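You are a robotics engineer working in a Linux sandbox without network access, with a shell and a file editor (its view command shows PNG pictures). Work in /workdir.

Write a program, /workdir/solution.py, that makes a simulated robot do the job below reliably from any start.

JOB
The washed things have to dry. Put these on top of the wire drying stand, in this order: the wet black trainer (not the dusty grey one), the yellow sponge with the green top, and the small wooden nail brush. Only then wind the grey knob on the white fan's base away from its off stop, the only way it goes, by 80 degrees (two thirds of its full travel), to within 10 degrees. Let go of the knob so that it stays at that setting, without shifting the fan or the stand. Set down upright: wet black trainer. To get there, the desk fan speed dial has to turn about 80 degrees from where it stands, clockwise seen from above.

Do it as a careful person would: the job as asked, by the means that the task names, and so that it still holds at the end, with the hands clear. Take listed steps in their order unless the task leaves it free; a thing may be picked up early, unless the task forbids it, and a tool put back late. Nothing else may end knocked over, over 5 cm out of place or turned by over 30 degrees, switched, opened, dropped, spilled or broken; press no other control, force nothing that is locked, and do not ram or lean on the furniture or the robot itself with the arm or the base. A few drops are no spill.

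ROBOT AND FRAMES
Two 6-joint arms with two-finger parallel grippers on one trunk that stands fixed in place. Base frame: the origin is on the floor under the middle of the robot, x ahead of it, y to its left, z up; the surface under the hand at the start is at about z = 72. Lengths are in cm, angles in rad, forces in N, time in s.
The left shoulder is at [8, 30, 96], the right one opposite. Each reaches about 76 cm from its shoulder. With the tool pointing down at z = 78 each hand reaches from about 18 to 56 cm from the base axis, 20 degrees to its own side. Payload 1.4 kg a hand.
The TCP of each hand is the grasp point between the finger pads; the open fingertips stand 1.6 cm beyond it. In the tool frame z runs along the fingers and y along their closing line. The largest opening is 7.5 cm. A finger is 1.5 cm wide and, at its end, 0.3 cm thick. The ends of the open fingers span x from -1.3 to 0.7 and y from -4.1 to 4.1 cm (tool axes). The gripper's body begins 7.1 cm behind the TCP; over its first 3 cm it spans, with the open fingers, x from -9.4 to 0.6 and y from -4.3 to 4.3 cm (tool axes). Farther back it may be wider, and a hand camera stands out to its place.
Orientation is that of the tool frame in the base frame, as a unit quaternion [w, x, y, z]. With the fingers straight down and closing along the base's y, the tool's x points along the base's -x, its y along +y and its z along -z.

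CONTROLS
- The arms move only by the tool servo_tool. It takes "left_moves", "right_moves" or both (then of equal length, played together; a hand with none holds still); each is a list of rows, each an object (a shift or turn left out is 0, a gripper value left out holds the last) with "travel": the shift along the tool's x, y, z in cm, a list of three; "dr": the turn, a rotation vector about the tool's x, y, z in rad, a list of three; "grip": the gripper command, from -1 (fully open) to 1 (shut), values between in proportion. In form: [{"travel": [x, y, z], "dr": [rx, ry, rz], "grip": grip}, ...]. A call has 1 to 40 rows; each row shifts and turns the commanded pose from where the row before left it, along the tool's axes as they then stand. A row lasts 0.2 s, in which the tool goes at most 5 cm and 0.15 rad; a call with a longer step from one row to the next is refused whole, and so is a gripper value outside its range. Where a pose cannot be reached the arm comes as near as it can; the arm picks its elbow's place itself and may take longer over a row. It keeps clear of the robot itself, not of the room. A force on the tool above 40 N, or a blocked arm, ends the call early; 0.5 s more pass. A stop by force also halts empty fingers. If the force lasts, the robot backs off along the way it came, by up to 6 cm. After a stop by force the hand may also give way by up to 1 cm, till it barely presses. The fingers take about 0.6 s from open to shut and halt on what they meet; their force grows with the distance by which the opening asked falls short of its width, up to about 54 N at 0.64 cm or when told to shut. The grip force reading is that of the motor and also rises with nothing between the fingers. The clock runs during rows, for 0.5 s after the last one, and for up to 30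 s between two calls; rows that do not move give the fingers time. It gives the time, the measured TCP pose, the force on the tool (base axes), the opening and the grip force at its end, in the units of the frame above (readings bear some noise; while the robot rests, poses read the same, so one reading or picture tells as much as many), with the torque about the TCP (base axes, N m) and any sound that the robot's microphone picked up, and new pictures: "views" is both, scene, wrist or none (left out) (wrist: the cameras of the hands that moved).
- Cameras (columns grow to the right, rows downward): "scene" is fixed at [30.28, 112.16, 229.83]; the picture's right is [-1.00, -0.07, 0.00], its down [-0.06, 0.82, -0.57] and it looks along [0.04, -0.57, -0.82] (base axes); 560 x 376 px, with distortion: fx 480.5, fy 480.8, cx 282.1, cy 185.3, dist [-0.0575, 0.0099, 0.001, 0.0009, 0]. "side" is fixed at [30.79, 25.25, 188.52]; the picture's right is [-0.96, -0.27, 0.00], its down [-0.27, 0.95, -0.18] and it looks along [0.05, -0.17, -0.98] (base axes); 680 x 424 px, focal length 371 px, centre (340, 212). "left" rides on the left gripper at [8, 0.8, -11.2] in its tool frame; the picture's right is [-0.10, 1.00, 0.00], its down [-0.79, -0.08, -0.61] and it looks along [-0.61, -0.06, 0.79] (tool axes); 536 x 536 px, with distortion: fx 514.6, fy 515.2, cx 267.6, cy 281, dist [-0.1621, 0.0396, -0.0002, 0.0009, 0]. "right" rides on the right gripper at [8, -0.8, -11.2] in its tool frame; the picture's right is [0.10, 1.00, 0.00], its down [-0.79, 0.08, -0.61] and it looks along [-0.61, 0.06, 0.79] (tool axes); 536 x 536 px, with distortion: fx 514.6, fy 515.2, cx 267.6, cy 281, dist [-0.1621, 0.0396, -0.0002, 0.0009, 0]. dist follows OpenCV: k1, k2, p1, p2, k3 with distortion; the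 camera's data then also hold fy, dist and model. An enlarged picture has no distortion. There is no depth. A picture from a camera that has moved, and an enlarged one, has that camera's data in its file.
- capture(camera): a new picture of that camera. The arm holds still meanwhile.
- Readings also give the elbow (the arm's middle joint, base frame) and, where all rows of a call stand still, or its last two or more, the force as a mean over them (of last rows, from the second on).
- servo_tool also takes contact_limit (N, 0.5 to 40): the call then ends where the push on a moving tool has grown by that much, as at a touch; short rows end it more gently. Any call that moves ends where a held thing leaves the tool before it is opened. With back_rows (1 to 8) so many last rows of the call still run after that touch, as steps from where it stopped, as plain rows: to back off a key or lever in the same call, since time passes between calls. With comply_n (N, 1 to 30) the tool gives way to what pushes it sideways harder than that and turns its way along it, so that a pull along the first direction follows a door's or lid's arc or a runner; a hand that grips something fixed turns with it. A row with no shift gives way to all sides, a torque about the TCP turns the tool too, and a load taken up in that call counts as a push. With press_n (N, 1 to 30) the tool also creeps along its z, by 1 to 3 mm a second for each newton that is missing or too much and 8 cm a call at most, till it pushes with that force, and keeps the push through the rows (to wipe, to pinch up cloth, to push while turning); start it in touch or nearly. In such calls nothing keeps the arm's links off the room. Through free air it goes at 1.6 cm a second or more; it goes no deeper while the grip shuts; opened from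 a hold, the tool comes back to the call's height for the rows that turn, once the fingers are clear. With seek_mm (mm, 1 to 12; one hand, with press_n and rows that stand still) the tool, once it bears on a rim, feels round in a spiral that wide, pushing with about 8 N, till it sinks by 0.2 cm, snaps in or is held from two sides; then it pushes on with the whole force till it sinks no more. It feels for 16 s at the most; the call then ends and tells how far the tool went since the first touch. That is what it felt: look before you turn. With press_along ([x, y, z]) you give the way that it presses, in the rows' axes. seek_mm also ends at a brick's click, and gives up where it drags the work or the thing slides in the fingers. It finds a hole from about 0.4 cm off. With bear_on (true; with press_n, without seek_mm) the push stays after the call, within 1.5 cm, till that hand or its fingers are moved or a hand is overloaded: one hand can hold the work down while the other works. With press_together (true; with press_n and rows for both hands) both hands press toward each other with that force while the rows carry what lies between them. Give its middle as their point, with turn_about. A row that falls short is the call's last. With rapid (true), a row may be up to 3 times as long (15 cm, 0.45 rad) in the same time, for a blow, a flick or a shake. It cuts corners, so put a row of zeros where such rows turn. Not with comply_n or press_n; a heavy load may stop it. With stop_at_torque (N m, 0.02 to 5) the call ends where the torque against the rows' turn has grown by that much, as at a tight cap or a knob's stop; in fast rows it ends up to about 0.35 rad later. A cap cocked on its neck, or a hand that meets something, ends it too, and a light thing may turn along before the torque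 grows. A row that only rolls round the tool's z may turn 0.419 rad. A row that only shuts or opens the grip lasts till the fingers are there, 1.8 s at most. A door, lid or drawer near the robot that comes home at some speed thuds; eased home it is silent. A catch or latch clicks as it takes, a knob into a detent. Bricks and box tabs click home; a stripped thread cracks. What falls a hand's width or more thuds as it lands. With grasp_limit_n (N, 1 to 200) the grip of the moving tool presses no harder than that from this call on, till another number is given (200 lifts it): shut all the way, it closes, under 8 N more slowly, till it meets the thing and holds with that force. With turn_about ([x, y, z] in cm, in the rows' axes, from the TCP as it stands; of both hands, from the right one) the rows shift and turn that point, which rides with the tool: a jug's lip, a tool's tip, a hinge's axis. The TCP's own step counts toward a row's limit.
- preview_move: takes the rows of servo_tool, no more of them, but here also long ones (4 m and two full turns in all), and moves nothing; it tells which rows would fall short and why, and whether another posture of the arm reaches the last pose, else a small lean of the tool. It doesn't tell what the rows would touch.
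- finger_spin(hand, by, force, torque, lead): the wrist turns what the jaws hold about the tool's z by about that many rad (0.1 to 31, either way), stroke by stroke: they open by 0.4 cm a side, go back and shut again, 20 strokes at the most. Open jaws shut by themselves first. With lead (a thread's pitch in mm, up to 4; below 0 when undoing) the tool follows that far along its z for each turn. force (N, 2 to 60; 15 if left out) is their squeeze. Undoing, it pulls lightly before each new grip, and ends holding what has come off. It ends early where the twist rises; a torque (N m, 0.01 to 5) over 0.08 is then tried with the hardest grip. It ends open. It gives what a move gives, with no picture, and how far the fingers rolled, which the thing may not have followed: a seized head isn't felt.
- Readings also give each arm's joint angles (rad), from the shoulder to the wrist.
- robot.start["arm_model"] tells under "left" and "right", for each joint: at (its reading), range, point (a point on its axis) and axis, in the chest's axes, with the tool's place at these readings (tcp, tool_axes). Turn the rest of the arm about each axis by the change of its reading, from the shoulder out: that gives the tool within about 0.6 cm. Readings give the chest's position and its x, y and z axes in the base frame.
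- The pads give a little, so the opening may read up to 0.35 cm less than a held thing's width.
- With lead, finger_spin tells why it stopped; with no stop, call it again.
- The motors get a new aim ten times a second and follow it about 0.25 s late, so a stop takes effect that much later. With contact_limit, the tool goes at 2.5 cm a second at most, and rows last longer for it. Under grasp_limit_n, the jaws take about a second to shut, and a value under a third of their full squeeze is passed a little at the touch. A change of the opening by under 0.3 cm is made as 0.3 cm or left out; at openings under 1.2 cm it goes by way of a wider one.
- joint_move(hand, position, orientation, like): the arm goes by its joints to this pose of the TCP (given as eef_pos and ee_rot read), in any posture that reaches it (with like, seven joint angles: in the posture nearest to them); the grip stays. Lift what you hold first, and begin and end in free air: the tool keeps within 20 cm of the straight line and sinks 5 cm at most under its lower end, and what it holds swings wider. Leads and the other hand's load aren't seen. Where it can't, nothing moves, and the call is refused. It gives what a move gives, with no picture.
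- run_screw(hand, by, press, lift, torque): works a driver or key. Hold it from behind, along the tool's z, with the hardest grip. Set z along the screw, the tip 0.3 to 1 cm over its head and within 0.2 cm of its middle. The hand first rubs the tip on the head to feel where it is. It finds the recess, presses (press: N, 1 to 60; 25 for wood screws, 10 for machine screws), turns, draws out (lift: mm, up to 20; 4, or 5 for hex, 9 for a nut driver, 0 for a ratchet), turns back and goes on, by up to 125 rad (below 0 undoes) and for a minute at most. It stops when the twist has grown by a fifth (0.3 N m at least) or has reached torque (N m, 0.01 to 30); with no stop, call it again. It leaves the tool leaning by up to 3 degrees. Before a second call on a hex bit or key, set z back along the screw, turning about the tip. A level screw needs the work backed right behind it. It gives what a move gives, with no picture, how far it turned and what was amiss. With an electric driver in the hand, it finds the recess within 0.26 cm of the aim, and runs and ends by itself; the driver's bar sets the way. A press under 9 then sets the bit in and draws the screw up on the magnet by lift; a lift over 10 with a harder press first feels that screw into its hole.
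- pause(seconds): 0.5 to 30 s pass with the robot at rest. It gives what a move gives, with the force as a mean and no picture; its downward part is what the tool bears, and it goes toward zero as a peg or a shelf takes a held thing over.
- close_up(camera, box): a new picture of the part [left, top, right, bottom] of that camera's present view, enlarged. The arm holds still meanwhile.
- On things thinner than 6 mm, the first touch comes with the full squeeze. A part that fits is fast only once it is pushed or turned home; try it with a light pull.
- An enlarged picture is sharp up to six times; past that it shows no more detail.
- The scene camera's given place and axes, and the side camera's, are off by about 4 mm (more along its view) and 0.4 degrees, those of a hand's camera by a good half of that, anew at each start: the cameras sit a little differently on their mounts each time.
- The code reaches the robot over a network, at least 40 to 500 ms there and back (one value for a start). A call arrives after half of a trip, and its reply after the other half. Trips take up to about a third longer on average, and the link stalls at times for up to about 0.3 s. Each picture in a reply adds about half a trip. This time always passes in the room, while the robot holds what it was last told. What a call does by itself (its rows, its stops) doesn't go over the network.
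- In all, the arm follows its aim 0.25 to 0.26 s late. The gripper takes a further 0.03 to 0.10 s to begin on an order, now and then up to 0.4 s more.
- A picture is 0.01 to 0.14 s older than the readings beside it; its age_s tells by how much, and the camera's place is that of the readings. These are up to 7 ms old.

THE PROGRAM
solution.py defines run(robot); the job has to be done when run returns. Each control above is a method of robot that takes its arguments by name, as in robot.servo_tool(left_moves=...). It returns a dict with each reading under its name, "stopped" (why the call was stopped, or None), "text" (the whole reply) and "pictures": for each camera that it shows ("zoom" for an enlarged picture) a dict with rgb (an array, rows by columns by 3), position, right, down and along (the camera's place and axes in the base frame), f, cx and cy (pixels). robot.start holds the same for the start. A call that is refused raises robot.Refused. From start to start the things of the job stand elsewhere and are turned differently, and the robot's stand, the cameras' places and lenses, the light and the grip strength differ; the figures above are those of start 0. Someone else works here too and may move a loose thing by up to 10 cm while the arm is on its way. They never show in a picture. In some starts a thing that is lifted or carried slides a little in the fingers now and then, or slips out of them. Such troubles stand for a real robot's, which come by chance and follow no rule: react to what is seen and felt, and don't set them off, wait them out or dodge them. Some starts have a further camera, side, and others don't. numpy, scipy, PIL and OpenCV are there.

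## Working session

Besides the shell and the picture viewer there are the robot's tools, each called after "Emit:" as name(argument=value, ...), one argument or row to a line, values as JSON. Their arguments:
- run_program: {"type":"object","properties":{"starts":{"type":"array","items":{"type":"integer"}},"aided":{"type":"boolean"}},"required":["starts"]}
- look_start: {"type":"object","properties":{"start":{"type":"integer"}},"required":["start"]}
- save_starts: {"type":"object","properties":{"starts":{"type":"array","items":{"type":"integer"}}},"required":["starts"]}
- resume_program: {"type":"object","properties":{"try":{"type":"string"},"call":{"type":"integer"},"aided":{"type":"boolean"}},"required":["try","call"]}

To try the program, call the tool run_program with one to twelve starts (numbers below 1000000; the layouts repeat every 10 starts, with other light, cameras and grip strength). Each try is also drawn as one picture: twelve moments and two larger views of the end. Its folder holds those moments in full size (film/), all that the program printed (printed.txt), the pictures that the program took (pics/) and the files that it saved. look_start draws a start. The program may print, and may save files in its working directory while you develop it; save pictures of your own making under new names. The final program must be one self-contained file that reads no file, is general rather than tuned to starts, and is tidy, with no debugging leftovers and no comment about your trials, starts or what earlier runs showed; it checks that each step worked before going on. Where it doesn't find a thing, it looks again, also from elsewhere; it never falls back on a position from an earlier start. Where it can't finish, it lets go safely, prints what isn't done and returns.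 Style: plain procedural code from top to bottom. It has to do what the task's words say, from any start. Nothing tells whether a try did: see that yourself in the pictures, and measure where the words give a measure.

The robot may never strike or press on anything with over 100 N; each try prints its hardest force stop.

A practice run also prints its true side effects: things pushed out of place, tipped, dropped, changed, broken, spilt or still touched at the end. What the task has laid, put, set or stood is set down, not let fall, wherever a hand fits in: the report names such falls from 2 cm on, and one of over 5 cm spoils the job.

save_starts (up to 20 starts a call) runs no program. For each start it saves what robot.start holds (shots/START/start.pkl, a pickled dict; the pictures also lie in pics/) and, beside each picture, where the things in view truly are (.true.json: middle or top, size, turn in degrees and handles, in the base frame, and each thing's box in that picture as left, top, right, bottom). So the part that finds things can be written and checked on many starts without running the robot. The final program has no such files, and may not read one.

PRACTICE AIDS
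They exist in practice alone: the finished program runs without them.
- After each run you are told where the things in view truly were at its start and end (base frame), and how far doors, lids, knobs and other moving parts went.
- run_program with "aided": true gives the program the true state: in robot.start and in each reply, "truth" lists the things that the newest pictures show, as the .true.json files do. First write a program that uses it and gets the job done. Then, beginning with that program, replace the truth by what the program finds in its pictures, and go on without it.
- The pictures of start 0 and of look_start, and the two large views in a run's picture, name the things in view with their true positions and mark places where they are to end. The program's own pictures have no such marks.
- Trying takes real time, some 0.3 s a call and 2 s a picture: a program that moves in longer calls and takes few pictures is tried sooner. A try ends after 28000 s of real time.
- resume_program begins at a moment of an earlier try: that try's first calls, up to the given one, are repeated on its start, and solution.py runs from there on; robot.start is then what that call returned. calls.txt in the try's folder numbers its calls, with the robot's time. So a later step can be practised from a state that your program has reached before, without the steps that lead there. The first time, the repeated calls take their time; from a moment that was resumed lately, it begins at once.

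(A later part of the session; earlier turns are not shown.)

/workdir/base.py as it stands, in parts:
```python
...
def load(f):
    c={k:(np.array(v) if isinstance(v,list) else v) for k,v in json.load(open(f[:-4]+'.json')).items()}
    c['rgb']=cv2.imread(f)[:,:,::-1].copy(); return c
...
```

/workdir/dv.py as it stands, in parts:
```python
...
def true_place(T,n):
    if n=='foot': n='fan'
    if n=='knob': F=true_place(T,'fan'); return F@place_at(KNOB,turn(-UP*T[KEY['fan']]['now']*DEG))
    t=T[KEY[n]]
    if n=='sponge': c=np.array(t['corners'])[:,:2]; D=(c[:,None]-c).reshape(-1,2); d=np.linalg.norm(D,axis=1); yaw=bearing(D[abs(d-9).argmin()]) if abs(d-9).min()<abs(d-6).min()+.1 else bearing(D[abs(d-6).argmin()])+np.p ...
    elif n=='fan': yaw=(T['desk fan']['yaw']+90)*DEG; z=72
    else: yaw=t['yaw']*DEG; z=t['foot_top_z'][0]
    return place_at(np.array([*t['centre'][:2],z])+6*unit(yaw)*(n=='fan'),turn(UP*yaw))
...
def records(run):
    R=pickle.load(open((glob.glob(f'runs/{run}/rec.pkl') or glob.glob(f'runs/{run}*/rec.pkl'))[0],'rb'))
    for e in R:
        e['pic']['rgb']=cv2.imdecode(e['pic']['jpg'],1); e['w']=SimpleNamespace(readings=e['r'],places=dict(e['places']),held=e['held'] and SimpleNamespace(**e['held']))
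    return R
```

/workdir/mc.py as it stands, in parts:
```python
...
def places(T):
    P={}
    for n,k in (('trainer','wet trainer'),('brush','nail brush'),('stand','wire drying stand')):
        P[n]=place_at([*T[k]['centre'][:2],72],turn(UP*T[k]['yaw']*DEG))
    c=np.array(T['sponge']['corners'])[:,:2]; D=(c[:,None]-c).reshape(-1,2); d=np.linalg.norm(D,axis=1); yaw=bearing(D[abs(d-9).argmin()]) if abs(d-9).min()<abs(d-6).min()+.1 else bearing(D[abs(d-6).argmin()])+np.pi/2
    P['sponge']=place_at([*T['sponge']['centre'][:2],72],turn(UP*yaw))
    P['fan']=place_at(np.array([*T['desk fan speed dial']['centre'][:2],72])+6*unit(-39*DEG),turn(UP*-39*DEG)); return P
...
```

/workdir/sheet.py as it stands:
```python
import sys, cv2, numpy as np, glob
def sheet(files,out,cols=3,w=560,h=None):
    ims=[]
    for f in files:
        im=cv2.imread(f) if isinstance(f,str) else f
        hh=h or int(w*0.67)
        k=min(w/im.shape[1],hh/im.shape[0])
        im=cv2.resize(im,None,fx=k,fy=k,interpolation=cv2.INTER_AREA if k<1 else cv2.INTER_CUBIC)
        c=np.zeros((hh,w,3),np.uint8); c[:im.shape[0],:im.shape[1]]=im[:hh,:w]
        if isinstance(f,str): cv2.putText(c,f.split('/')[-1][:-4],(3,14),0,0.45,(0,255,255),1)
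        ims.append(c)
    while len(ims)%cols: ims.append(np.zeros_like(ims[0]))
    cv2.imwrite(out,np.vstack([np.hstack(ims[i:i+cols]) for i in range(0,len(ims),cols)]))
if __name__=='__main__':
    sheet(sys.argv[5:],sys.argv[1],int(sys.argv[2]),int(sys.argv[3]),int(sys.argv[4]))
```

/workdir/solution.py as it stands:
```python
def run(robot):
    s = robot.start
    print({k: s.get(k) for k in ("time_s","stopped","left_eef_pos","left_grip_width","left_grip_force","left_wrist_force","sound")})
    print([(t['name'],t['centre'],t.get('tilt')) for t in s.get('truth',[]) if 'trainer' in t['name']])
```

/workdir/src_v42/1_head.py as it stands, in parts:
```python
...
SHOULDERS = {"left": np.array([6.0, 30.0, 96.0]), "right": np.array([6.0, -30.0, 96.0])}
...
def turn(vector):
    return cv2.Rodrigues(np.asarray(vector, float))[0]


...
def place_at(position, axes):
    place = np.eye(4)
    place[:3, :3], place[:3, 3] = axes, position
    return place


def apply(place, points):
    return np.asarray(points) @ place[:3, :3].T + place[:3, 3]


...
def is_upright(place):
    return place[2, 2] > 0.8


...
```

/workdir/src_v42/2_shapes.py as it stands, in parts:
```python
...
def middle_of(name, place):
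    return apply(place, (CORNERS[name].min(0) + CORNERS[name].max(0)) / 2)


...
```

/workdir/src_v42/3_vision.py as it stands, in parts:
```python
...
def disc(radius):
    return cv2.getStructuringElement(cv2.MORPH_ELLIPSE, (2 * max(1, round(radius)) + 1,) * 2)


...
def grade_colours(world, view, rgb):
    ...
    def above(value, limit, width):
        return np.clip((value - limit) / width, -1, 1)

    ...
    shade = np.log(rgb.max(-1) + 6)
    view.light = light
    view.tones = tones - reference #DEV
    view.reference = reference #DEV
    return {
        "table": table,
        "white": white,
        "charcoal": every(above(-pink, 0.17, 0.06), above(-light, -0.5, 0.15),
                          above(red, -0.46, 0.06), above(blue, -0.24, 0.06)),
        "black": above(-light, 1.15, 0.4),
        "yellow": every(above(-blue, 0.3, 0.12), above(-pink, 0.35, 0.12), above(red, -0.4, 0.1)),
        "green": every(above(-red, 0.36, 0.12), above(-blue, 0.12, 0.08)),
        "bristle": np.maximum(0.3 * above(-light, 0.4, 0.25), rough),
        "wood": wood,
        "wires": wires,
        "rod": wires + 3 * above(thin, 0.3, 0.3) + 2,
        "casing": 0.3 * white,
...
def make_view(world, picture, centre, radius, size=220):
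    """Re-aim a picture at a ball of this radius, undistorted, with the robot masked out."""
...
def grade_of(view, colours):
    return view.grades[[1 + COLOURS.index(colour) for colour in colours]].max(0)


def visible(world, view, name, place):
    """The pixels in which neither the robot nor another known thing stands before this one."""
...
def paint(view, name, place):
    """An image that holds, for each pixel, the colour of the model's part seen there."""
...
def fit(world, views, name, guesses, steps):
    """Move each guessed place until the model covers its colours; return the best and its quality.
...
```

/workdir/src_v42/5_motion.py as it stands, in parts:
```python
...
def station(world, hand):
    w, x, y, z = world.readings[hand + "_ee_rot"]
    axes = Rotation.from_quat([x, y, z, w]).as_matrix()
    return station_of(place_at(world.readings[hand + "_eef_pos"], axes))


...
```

Emit:
resume_program(
  try="103_start1036",
  call=19,
  aided=true,
)

```text
start 1036: the program ran to its end; ended at 60 s after 0 calls; force stops 0; side effects: none; picture: runs/111_start1036/film.png
truly, at the start (base frame, cm): wet trainer middle [53.0, 39.5, 77.5], turned 133.0 degrees; wire drying stand top [49.1, 2.7, 84.8], turned 91.0 degrees; sponge middle [29.5, -24.0, 73.6]; nail brush middle [29.2, 13.4, 73.7], turned -105.0 degrees; desk fan speed dial middle [61.3, -28.2, 76.7], turned to 0.0 degrees (shut 0.0, open 120.0); desk fan vanes middle [63.5, -30.0, 98.5], turned to -0.6 degrees (shut 0.0, open 180.0); desk fan middle [66.7, -32.6, 91.9], turned -129.0 degrees; wire drying stand middle [49.1, 2.7, 78.4], turned 91.0 degrees
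truly, at the end (base frame, cm): wet trainer middle [54.8, 38.1, 77.5], turned 125.0 degrees; wire drying stand top [49.1, 2.7, 84.8], turned 91.0 degrees; sponge middle [29.5, -24.0, 73.6]; nail brush middle [29.2, 13.4, 73.7], turned -105.0 degrees; desk fan speed dial middle [61.3, -28.2, 76.7], turned to 0.0 degrees (shut 0.0, open 120.0); wire drying stand middle [49.1, 2.7, 78.4], turned 91.0 degrees; dusty trainer middle [90.4, 42.9, 77.5], turned 25.0 degrees; insole middle [89.7, 54.0, 72.2], turned 26.0 degrees; dusty insole middle [90.7, 52.7, 72.7], turned 22.0 degrees; desk fan vanes middle [63.5, -30.0, 98.5], turned to -0.6 degrees (shut 0.0, open 180.0)
truly, parts that move: desk fan speed dial turns from 0 (shut) to 120 (open) degrees: 0 at the start, 0 to 0 on the way, 0 at the end; desk fan vanes turns from 0 (shut) to 180 (open) degrees: -0.6 at the start, -0.6 to -0.6 on the way, -0.6 at the end
{'time_s': 60.2, 'stopped': 'stopped in row 3 (left hand): the held thing left the tool; the commanded pose is now the measured one', 'left_eef_pos': [56.65, 33.12, 84.76], 'left_grip_width': 0.0, 'left_grip_force': 40.3, 'left_wrist_force': [1.3, 0.9, -1.2], 'sound': None}
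[('wet trainer', [54.8, 38.1, 77.5], 0), ('dusty trainer', [90.4, 42.9, 77.5], 0)]
```

```bash
cd /workdir; P=runs/103_start1035/pics; python3 sheet.py s1035.png 4 320 320 $P/028_left.png $P/051_left.png $P/071_left.png $P/090_left.png $P/032_left.png $P/054_left.png $P/074_left.png $P/094_left.png; ls -t v | head -2; cat $P/032_left.json | head -c 700
```

```text
final_v42.py
final_v41.py
{"position": [51.54, 39.36, 87.6], "right": [0.1152, 0.9898, -0.0841], "down": [0.3156, 0.0438, 0.9478], "along": [0.9419, -0.1358, -0.3074], "f": 514.6, "cx": 267.6, "cy": 281.0, "fy": 515.2, "dist": [-0.1621, 0.0396, -0.0002, 0.0009, 0], "model": "radial", "age_s": 0.041}
```

```bash
cd /workdir; ls -t v/*.png v/*.jpg | head -3; ls s1035* v/s1035* 2>/dev/null; for d in runs/0[4-9]* runs/102*; do [ -f $d/log.txt ] && awk -v d=$d '/== plan/{c=$3} /left the/&&!s[c]++{print d,c}' $d/log.txt; done | awk '{n[$2]++; l[$2]=l[$2]" "substr($1,6)} END{for(k in n) print k,n[k],l[k]}'; ls -d runs/0[4-9]*/log.txt runs/102*/log.txt | wc -l; cat sheet.py | head -12
```

```text
v/a.png
v/b.png
v/fan.png
s1035.png
sponge 2  048_start139 071_start182
brush 20  041_start122 043_start134 044_start137 047_start137 050_start122 051_start137 056_start122 057_start141 060_start162 062_start178 071_start187 075_start206 075_start219 082_start230 082_start258 088_start258 090_start258 092_start258 093_start258 102_start307
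trainer 4  062_start175 073_start198 075_start209 082_start230
172
import sys, cv2, numpy as np, glob
def sheet(files,out,cols=3,w=560,h=None):
    ims=[]
    for f in files:
        im=cv2.imread(f) if isinstance(f,str) else f
        hh=h or int(w*0.67)
        k=min(w/im.shape[1],hh/im.shape[0])
        im=cv2.resize(im,None,fx=k,fy=k,interpolation=cv2.INTER_AREA if k<1 else cv2.INTER_CUBIC)
        c=np.zeros((hh,w,3),np.uint8); c[:im.shape[0],:im.shape[1]]=im[:hh,:w]
        if isinstance(f,str): cv2.putText(c,f.split('/')[-1][:-4],(3,14),0,0.45,(0,255,255),1)
        ims.append(c)
    while len(ims)%cols: ims.append(np.zeros_like(ims[0]))ls: cannot access 'v/*.jpg': No such file or directory
```

View /workdir/s1035.png

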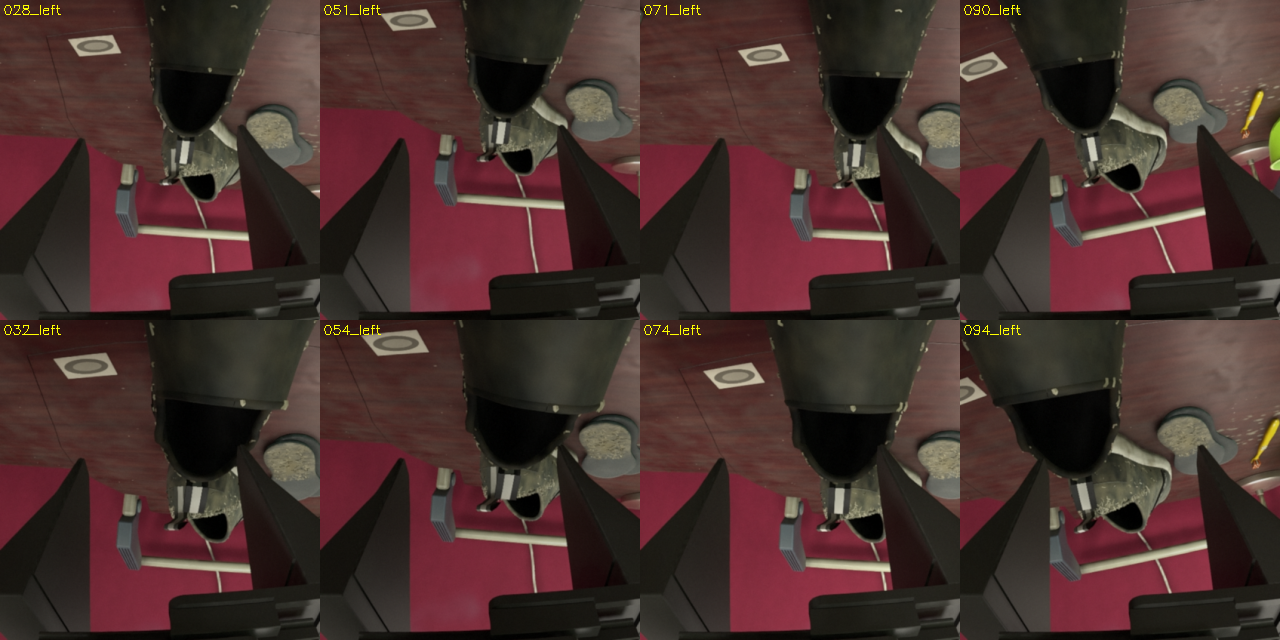

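```bash
cd /workdir; export OMP_NUM_THREADS=1 OPENBLAS_NUM_THREADS=1; cat > t50.py <<'E'
import glob,json
exec(''.join(open(f).read() for f in sorted(glob.glob('src/[1-5]_*.py'))))
def log(*a): pass
P='runs/103_start1035/pics/'
CA=np.array([[-0.10,1,0],[-0.79,-0.08,-0.61],[-0.61,-0.06,0.79]])
ims=[]
for n in ['028','051','071','090','032','054','074','094']:
    p=json.load(open(P+n+'_left.json')); p={k:(np.array(v) if isinstance(v,list) else v) for k,v in p.items()}
    p['rgb']=cv2.imread(P+n+'_left.png')[:,:,::-1].copy()
    B=np.array([p['right'],p['down'],p['along']]); R=Rotation.from_matrix(B.T@CA).as_matrix()
    pos=p['position']-R@[8,.8,-11.2]; q=Rotation.from_matrix(R).as_quat()
    rd={'left_ee_rot':[q[3],*q[:3]],'left_eef_pos':pos,'left_grip_width':7.5,'right_ee_rot':[0,0,1,0],'right_eef_pos':[21,-33,100],'right_grip_width':7.5}
    old=place_at([57.4,39.95,72],turn(UP*176*DEG))
    w=SimpleNamespace(readings=rd,places={'trainer':old,'stand':place_at([53.1,4.3,72],turn(UP*-80*DEG))},held=None,handled=set())
    v=make_view(w,p,middle_of('collar',old),10)
    place,qq=fit(w,[v],'collar',[old],(0.9,0.8,0.05,0,0,0))
    lab=paint(v,'collar',place); m=visible(w,v,'collar',old)
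    body=lab>0; ring=(cv2.dilate(np.uint8(body),disc(2*v.scale))>0)&(lab==0)&m
    print(n,station(w,'left')[3:].round(2),'q %.2f'%qq,(place-old)[:3,3].round(1),'inner %.2f'%np.take_along_axis(v.grades,lab[None],0)[0][body&m].mean(),'outer %.2f'%((grade_of(v,['table'])-grade_of(v,['charcoal']))[ring].mean()/2),v.reference.round(2))
    im=np.clip(v.rgb[:,:,::-1]*1.5,0,255).astype(np.uint8); im[~v.valid]//=2
    im[cv2.morphologyEx(lab,cv2.MORPH_GRADIENT,np.ones((2,2),np.uint8))>0]=(0,255,0)
    g=lambda c: cv2.cvtColor(np.uint8((grade_of(v,[c])+1)*127),cv2.COLOR_GRAY2BGR)
    ims.append(cv2.resize(np.vstack([im,g('charcoal'),g('black'),g('table')]),None,fx=.72,fy=.72))
cv2.imwrite('v/a.png',np.hstack(ims))
E
python3 t50.py
```

```text
028 [-0.02 -0.14  0.59] q 0.22 [ 0.4 -0.   0.1] inner 0.04 outer 0.40 [ 0.47 -0.09  3.91]
051 [-0.03 -0.14  0.71] q 0.32 [0.4 0.1 0.3] inner 0.20 outer 0.43 [ 0.44 -0.1   3.89]
071 [-0.13 -0.14  0.59] q 0.19 [0.4 0.2 0.3] inner -0.00 outer 0.38 [ 0.48 -0.09  3.92]
090 [-0.02  0.14  0.6 ] q 0.39 [0.9 0.3 0.7] inner 0.29 outer 0.49 [ 0.41 -0.09  3.98]
032 [-0.03 -0.14  0.59] q -0.38 [-2.  -0.1 -2.5] inner -0.92 outer 0.15 [ 0.58 -0.09  3.45]
054 [-0.02 -0.15  0.69] q 0.09 [0.3 0.3 0.1] inner -0.20 outer 0.38 [ 0.48 -0.09  3.77]
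074 [-0.13 -0.14  0.6 ] q -0.02 [-0.   0.5 -0.3] inner -0.48 outer 0.43 [ 0.52 -0.1   3.73]
094 [-0.02  0.14  0.59] q 0.36 [0.9 0.2 0.9] inner 0.46 outer 0.26 [ 0.28 -0.08  4.27]
```

View /workdir/v/a.png

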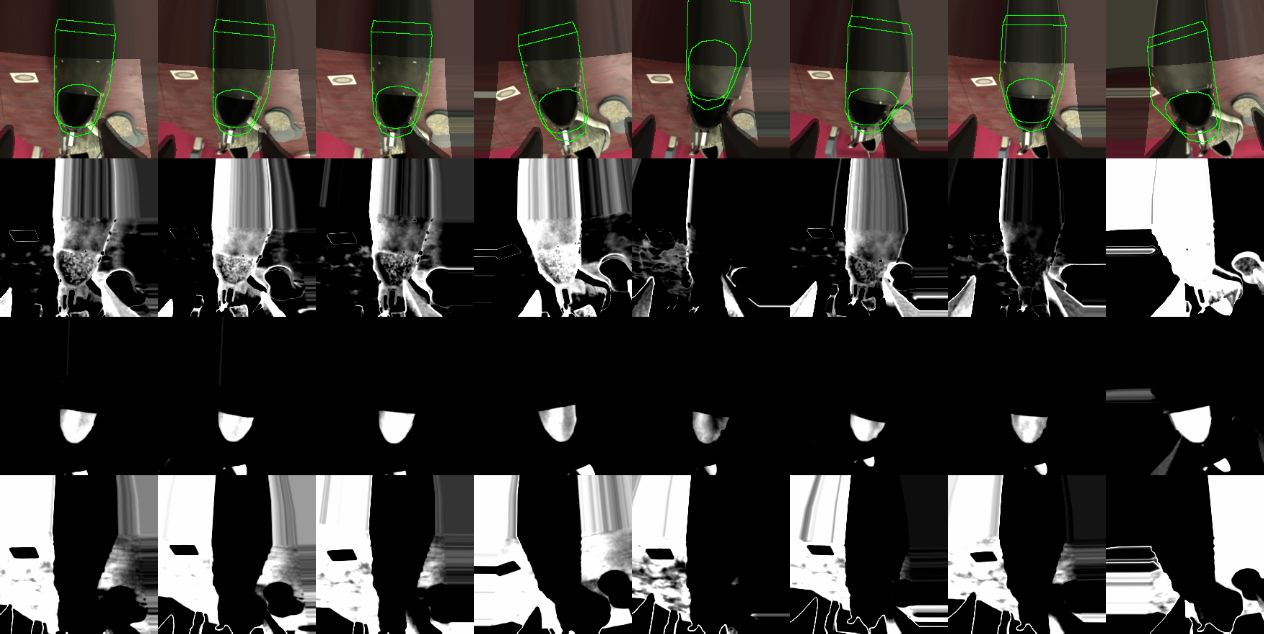

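```bash
cd /workdir; export OMP_NUM_THREADS=1 OPENBLAS_NUM_THREADS=1; for X in 82 88; do sed "s/^exec(\(.*\))$/exec(\1.replace('(24, 75), (-42, 70)','(24, $X), (-42, 70)'))/" t50.py > t51.py; echo X $X; python3 t51.py; done; cat dv.py | head -60
```

```text
X 82
028 [-0.02 -0.14  0.59] q 0.39 [0.8 0.  0.7] inner 0.28 outer 0.50 [ 0.43 -0.1   3.98]
051 [-0.03 -0.14  0.71] q 0.39 [0.7 0.  0.8] inner 0.30 outer 0.47 [ 0.41 -0.1   3.96]
071 [-0.13 -0.14  0.59] q 0.33 [0.8 0.2 0.8] inner 0.17 outer 0.48 [ 0.45 -0.1   3.96]
090 [-0.02  0.14  0.6 ] q 0.45 [0.9 0.3 0.7] inner 0.41 outer 0.49 [ 0.39 -0.1   4.06]
032 [-0.03 -0.14  0.59] q 0.05 [0.1 0.2 0. ] inner -0.29 outer 0.39 [ 0.5  -0.09  3.73]
054 [-0.02 -0.15  0.69] q 0.18 [0.5 0.3 0.4] inner 0.00 outer 0.37 [ 0.46 -0.1   3.85]
074 [-0.13 -0.14  0.6 ] q 0.18 [0.5 0.8 0.2] inner -0.02 outer 0.38 [ 0.47 -0.1   3.97]
094 [-0.02  0.14  0.59] q 0.38 [1.1 0.2 0.8] inner 0.47 outer 0.30 [ 0.31 -0.09  4.2 ]
X 88
028 [-0.02 -0.14  0.59] q 0.37 [0.8 0.  0.8] inner 0.27 outer 0.48 [ 0.43 -0.1   4.01]
051 [-0.03 -0.14  0.71] q 0.36 [0.6 0.  0.8] inner 0.28 outer 0.45 [ 0.42 -0.1   3.97]
071 [-0.13 -0.14  0.59] q 0.34 [0.9 0.3 0.7] inner 0.22 outer 0.45 [ 0.45 -0.1   3.99]
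090 [-0.02  0.14  0.6 ] q 0.43 [0.8 0.3 0.8] inner 0.37 outer 0.48 [ 0.4  -0.1   4.06]
032 [-0.03 -0.14  0.59] q 0.16 [0.3 0.2 0.2] inner -0.08 outer 0.41 [ 0.48 -0.09  3.85]
054 [-0.02 -0.15  0.69] q 0.19 [0.5 0.4 0.4] inner 0.03 outer 0.35 [ 0.45 -0.1   3.88]
074 [-0.13 -0.14  0.6 ] q 0.16 [0.4 0.8 0.2] inner -0.00 outer 0.33 [ 0.47 -0.1   4.02]
094 [-0.02  0.14  0.59] q 0.38 [1.  0.2 0.8] inner 0.47 outer 0.30 [ 0.32 -0.09  4.19]
# offline vision harness
import sys,time,json,pickle,glob
exec(''.join(open('src/'+f).read() for f in('1_head.py','2_shapes.py','3_vision.py','4_plan.py')))
from sheet import sheet
def station(world,hand):
    w,x,y,z=world.readings[hand+'_ee_rot']
    return station_of(place_at(world.readings[hand+'_eef_pos'],Rotation.from_quat([x,y,z,w]).as_matrix()))
KEY={'trainer':'wet trainer','brush':'nail brush','stand':'wire drying stand','sponge':'sponge','fan':'desk fan speed dial'}
def truth_file(i):
    T={}
    for c in ('scene','side'):
        for t in json.load(open(f'shots/{i}/pics/000_{c}.true.json'))['things']:
            if 'centre' in t: T[t['name']]=t
    return T
def true_place(T,n):
    if n=='foot': n='fan'
    if n=='knob': F=true_place(T,'fan'); return F@place_at(KNOB,turn(-UP*T[KEY['fan']]['now']*DEG))
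    t=T[KEY[n]]
    if n=='sponge': c=np.array(t['corners'])[:,:2]; D=(c[:,None]-c).reshape(-1,2); d=np.linalg.norm(D,axis=1); yaw=bearing(D[abs(d-9).argmin()]) if abs(d-9).min()<abs(d-6).min()+.1 else bearing(D[abs(d-6).argmin()])+np.pi/2; z=t['top_z']-3.2
    elif n=='fan': yaw=(T['desk fan']['yaw']+90)*DEG; z=72
    else: yaw=t['yaw']*DEG; z=t['foot_top_z'][0]
    return place_at(np.array([*t['centre'][:2],z])+6*unit(yaw)*(n=='fan'),turn(UP*yaw))
def err(n,P,Q):
    if P is None: return np.array([99,99,99,99.])
    return np.r_[(P-Q)[:3,3],wrap(bearing(P[:3,0])-bearing(Q[:3,0]),2*np.pi if n in('trainer','fan','foot','knob') else np.pi)/DEG]
def show(view,name,place,txt='',grades=None):
    im=np.clip(view.rgb[:,:,::-1]*1.2,0,255).astype(np.uint8); im[~view.valid]//=2
    g=grades or [c for c in dict(MODELS[name])]; G=np.zeros_like(im)
    for k,c in enumerate(g[-3:]): G[...,k]=(view.grades[1+COLOURS.index(c)].clip(-1,1)*view.valid+1)*127
    if place is not None:
        L=paint(view,name,place); e=cv2.morphologyEx(L,cv2.MORPH_GRADIENT,np.ones((2,2),np.uint8))>0; im[e]=(0,255,0)
    im=np.hstack([im,G]); cv2.putText(im,txt,(2,12),0,.42,(0,255,255)); return im
def records(run):
    R=pickle.load(open((glob.glob(f'runs/{run}/rec.pkl') or glob.glob(f'runs/{run}*/rec.pkl'))[0],'rb'))
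    for e in R:
        e['pic']['rgb']=cv2.imdecode(e['pic']['jpg'],1); e['w']=SimpleNamespace(readings=e['r'],places=dict(e['places']),held=e['held'] and SimpleNamespace(**e['held']))
    return R
```

```bash
cd /workdir; export OMP_NUM_THREADS=1 OPENBLAS_NUM_THREADS=1; cat > t52.py <<'E'
from dv import *
import os
out=[]
part=int(sys.argv[1])
runs=[d for p in ('059','060','062','075','082','095','097','102') for d in sorted(glob.glob('runs/%s_*'%p)) if os.path.exists(d+'/rec.pkl')]
for d in runs[part::2]:
    try: R=records(d[5:])
    except Exception as ex: continue
    for i,e in enumerate(R[:14]):
        w=e['w']; w.handled=set(); c=e['camera']
        if c not in SHOULDERS or e['key']!=c or w.held or 'trainer' not in w.places: continue
        old=w.places['trainer']
        if not is_upright(old) or old[2,3]>80: continue
        if np.linalg.norm(station(w,c)[:3]-apply(old,[-5.5,0,6]))>13: continue
        Q=true_place(e['T'],'trainer')
        v=make_view(w,e['pic'],middle_of('collar',old),10)
        if v is None: continue
        out.append(dict(run=d[5:],i=i,pic={k:x for k,x in e['pic'].items() if k!='jpg'},w=w,old=old,Q=Q,ref=v.reference))
pickle.dump(out,open('/tmp/col%d.pkl'%part,'wb')); print(len(out))
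E
python3 t52.py 0 & python3 t52.py 1; wait
cat > t53.py <<'E'
import sys,glob,pickle
src=''.join(open(f).read() for f in sorted(glob.glob('src/[1-5]_*.py')))
V=sys.argv[1]
if 'B' in V: src=src.replace('above(red, -0.46, 0.06)','above(red, min(-0.46, -0.17 - reference[0]), 0.06)')
if 'C' in V: src=src.replace('(24, 75), (-42, 70)','(24, 82), (-42, 70)')
exec(src)
def log(*a): pass
D=pickle.load(open('/tmp/col0.pkl','rb'))+pickle.load(open('/tmp/col1.pkl','rb')); res=[]
for e in D:
    v=make_view(e['w'],e['pic'],middle_of('collar',e['old']),10)
    P,q=fit(e['w'],[v],'collar',[e['old']],(0.9,0.8,0.05,0,0,0))
    res.append((e['run'],e['i'],q,(P-e['old'])[:3,3],np.linalg.norm(apply(e['old'],[-5.5,0,0])-apply(e['Q'],[-5.5,0,0])),v.reference[0]))
pickle.dump(res,open('/tmp/res%s.pkl'%V,'wb'))
q=np.array([r[2] for r in res if r[4]<2]); print(V,len(q),np.percentile(q,[0,2,10,50,90]).round(2),'moved:',np.round([r[2] for r in res if r[4]>=4],2),'ref',np.percentile([r[5] for r in res],[0,10,50,90,100]).round(2))
E
python3 t53.py A & python3 t53.py B; wait; python3 t53.py BC
sed "s/^exec(\(.*\))$/exec(\1.replace('above(red, -0.46, 0.06)','above(red, min(-0.46, -0.17 - reference[0]), 0.06)'))/" t50.py > t51.py; python3 t51.py
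```

```text
86
93
B 169 [0.36 0.39 0.45 0.6  0.71] moved: [ 0.44 -0.29  0.57  0.73  0.22  0.27  0.58  0.6 ] ref [0.17 0.27 0.36 0.43 0.55]
A 169 [0.11 0.25 0.4  0.58 0.71] moved: [ 0.44 -0.29  0.56  0.71  0.22 -0.17  0.58  0.6 ] ref [0.17 0.27 0.36 0.43 0.55]
BC 169 [0.36 0.39 0.46 0.61 0.72] moved: [ 0.44 -0.29  0.57  0.67  0.22  0.27  0.58  0.6 ] ref [0.17 0.27 0.36 0.43 0.53]
028 [-0.02 -0.14  0.59] q 0.43 [0.8 0.  0.8] inner 0.49 outer 0.38 [ 0.47 -0.09  3.91]
051 [-0.03 -0.14  0.71] q 0.40 [0.9 0.  0.9] inner 0.40 outer 0.40 [ 0.44 -0.1   3.89]
071 [-0.13 -0.14  0.59] q 0.47 [1.  0.3 0.9] inner 0.59 outer 0.36 [ 0.48 -0.09  3.92]
090 [-0.02  0.14  0.6 ] q 0.44 [0.9 0.3 0.7] inner 0.40 outer 0.48 [ 0.41 -0.09  3.98]
032 [-0.03 -0.14  0.59] q -0.06 [0.1 0.4 0. ] inner -0.30 outer 0.18 [ 0.58 -0.09  3.45]
054 [-0.02 -0.15  0.69] q 0.35 [1.4 0.4 1.6] inner 0.27 outer 0.43 [ 0.48 -0.09  3.77]
074 [-0.13 -0.14  0.6 ] q 0.28 [2.1 0.5 2.1] inner 0.19 outer 0.37 [ 0.52 -0.1   3.73]
094 [-0.02  0.14  0.59] q 0.36 [0.9 0.2 0.9] inner 0.46 outer 0.26 [ 0.28 -0.08  4.27]
```

```bash
cd /workdir; export OMP_NUM_THREADS=1 OPENBLAS_NUM_THREADS=1; sed "s/^exec(\(.*\))$/exec(\1.replace('(24, 75), (-42, 70)','(24, 82), (-42, 70)').replace('above(red, -0.46, 0.06)','above(red, min(-0.46, -0.17 - reference[0]), 0.06)'))/" t50.py > t51.py; python3 t51.py; python3 - <<'E'
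import pickle,numpy as np
A,B,C=[pickle.load(open('/tmp/res%s.pkl'%v,'rb')) for v in ('A','B','BC')]
for n,X in(('B',B),('BC',C)):
    d=np.array([np.linalg.norm(a[3]-b[3]) for a,b in zip(A,X)]); print(n,np.percentile(d,[50,90,97,100]).round(2))
    for a,b in zip(A,X):
        if np.linalg.norm(a[3]-b[3])>0.5: print('  ',a[0],a[1],'%.2f %.2f'%(a[2],b[2]),a[3].round(1),b[3].round(1),'%.1f ref %.2f'%(a[4],a[5]))
E
cat t22.py
```

```text
028 [-0.02 -0.14  0.59] q 0.50 [0.9 0.  0.7] inner 0.52 outer 0.48 [ 0.43 -0.1   3.98]
051 [-0.03 -0.14  0.71] q 0.44 [0.9 0.  0.8] inner 0.43 outer 0.45 [ 0.41 -0.1   3.96]
071 [-0.13 -0.14  0.59] q 0.52 [1.  0.3 0.8] inner 0.59 outer 0.45 [ 0.45 -0.1   3.96]
090 [-0.02  0.14  0.6 ] q 0.46 [1.  0.3 0.7] inner 0.44 outer 0.48 [ 0.39 -0.1   4.06]
032 [-0.03 -0.14  0.59] q 0.39 [2.1 0.1 2. ] inner 0.28 outer 0.49 [ 0.5  -0.09  3.73]
054 [-0.02 -0.15  0.69] q 0.40 [1.3 0.4 1.6] inner 0.33 outer 0.46 [ 0.46 -0.1   3.85]
074 [-0.13 -0.14  0.6 ] q 0.39 [1.2 0.8 1. ] inner 0.47 outer 0.31 [ 0.47 -0.1   3.97]
094 [-0.02  0.14  0.59] q 0.38 [1.1 0.2 0.8] inner 0.47 outer 0.30 [ 0.31 -0.09  4.2 ]
B [0.04 0.31 0.86 4.01]
   082_start232 5 0.46 0.45 [ 0.1 -0.1 -0. ] [-0.5 -0.3 -0. ] 1.3 ref 0.36
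   082_start236 10 0.23 0.36 [-0.3  0.1 -0.5] [ 0.1 -2.   2.5] 1.3 ref 0.48
   102_start290 4 0.48 0.47 [ 0.8 -0.7  0.9] [ 0.2 -0.8  0.8] 0.9 ref 0.35
   102_start293 5 0.28 0.58 [-0.3  0.3 -0.9] [-0.   0.3 -0.4] 1.9 ref 0.47
   060_start163 7 0.11 0.41 [-0.3  0.3 -0.4] [1.  0.7 1.4] 1.6 ref 0.55
   062_start173 4 -0.17 0.27 [-2.   3.3 -2.8] [0.3 3.6 0.4] 9.4 ref 0.38
   062_start175 5 0.33 0.50 [ 0.   0.3 -0.1] [0.4 0.4 0.4] 0.5 ref 0.43
   062_start175 11 0.20 0.44 [-0.2  0.2 -0.4] [0.7 0.3 0.9] 0.4 ref 0.46
   075_start205 5 0.20 0.43 [-0.2  0.1 -0.5] [0.4 0.2 0.2] 1.0 ref 0.48
   082_start233 5 0.26 0.55 [-0.3  0.2 -0.6] [0.4 0.3 0.4] 2.0 ref 0.47
   095_start265 5 0.27 0.45 [-0.   0.3 -0.1] [0.4 0.4 0.5] 0.7 ref 0.43
BC [0.06 0.24 0.91 4.01]
   082_start236 10 0.23 0.37 [-0.3  0.1 -0.5] [-0.  -2.   2.4] 1.3 ref 0.48
   102_start290 4 0.48 0.47 [ 0.8 -0.7  0.9] [ 0.2 -0.8  0.8] 0.9 ref 0.35
   060_start163 7 0.11 0.44 [-0.3  0.3 -0.4] [0.9 0.7 1.4] 1.6 ref 0.55
   062_start173 4 -0.17 0.27 [-2.   3.3 -2.8] [0.3 3.6 0.4] 9.4 ref 0.38
   062_start175 11 0.20 0.46 [-0.2  0.2 -0.4] [0.6 0.3 0.8] 0.4 ref 0.46
   075_start205 5 0.20 0.44 [-0.2  0.1 -0.5] [0.4 0.2 0.2] 1.0 ref 0.48
   082_start233 5 0.26 0.56 [-0.3  0.2 -0.6] [0.5 0.3 0.5] 2.0 ref 0.47
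   095_start265 5 0.27 0.46 [-0.   0.3 -0.1] [0.5 0.3 0.6] 0.7 ref 0.43
# t22.py names mode part : first pictures of all dev runs
exec(open('dv.py').read())
names=sys.argv[1].split(','); part=int(sys.argv[3]); seen=set(); out={n:[] for n in names}
for d in sorted(glob.glob('runs/0[12]*/rec.pkl'))[::-1]:
    st=int(d.split('start')[1].split('/')[0])
    if st in seen or st%2!=part: continue
    R=pickle.load(open(d,'rb'))[:2]
    if len(R)<2 or {R[0]['camera'],R[1]['camera']}!={'scene','side'} or R[0]['key']=='zoom' or 'desk fan' not in R[1]['T']: continue
    seen.add(st)
    for e in R: e['pic']['rgb']=cv2.imdecode(e['pic']['jpg'],1)
    pics=[e['pic'] for e in R if sys.argv[2]=='both' or e['camera']=='scene']
    w=SimpleNamespace(readings=R[1]['r'],places={},held=None,handled=set())
    for n in ['fan','stand','trainer','sponge','brush']:
        if n not in names: w.places[n]=true_place(R[1]['T'],n); continue
        P,q=search(w,pics,n); e=err(n,P,true_place(R[1]['T'],n)); w.places[n]=true_place(R[1]['T'],n)
        out[n].append('%d:%.2f/%.1f/%d'%(st,q,np.hypot(*e[:2]),e[3]))
for n in names: print(n,' '.join(out[n]))
```

```bash
cd /workdir && cp v/final_v42.py solution.py && ls && wc -l solution.py && diff -r src src_v42 && echo same
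```

```text
base.py
brush.pkl
bset.pkl
bset.py
bset2.pkl
bset2.py
build.sh
calib0.py
calib1.py
dv.py
e1.py
e2.py
ed_tidy.py
exp.py
fit_trainer.py
kn.sh
lg.sh
margins.py
mc.py
mc2.py
mc3.py
mc4.py
mc5.py
mc6.py
nudge.py
o1.txt
o2.txt
ov.py
ph.sh
pics
runs
s1035.png
sheet.py
shots
sl.py
sm.sh
solution.py
src
src_v14
src_v20
src_v23
src_v31
src_v32
src_v33
src_v34
src_v35
src_v36
src_v37
src_v38
src_v39
src_v40
src_v41
src_v42
start0
sub.py
sw.py
t1.py
t10.py
t11.py
t12.py
t13.py
t14.py
t15.py
t16.py
t17.py
t18.py
t19.py
t2.py
t20.py
t21.py
t22.py
t23.py
t24.py
t25.py
t26.py
t27.py
t28.py
t3.py
t30.py
t31.py
t32.py
t33.py
t34.py
t35.py
t36.py
t37.py
t38.py
t39.py
t4.py
t40.py
t41.py
t42.py
t43.py
t44.py
t45.py
t46.py
t47.py
t48.py
t49.py
t5.py
t50.py
t51.py
t52.py
t53.py
t6.py
t7.py
t8.py
t9.py
tg.py
tones.pkl
trainer_fit.pkl
unused.py
v
x_cling.py
x_idle.py
x_knob.py
x_lat.py
x_noside.py
x_peek.py
x_prev.py
x_res.py
x_res0.py
x_roll.py
x_slip.py
x_slipb.py
x_sponge.py
x_t.py
x_tilt.py
x_tr.py
1541 solution.py
same
```

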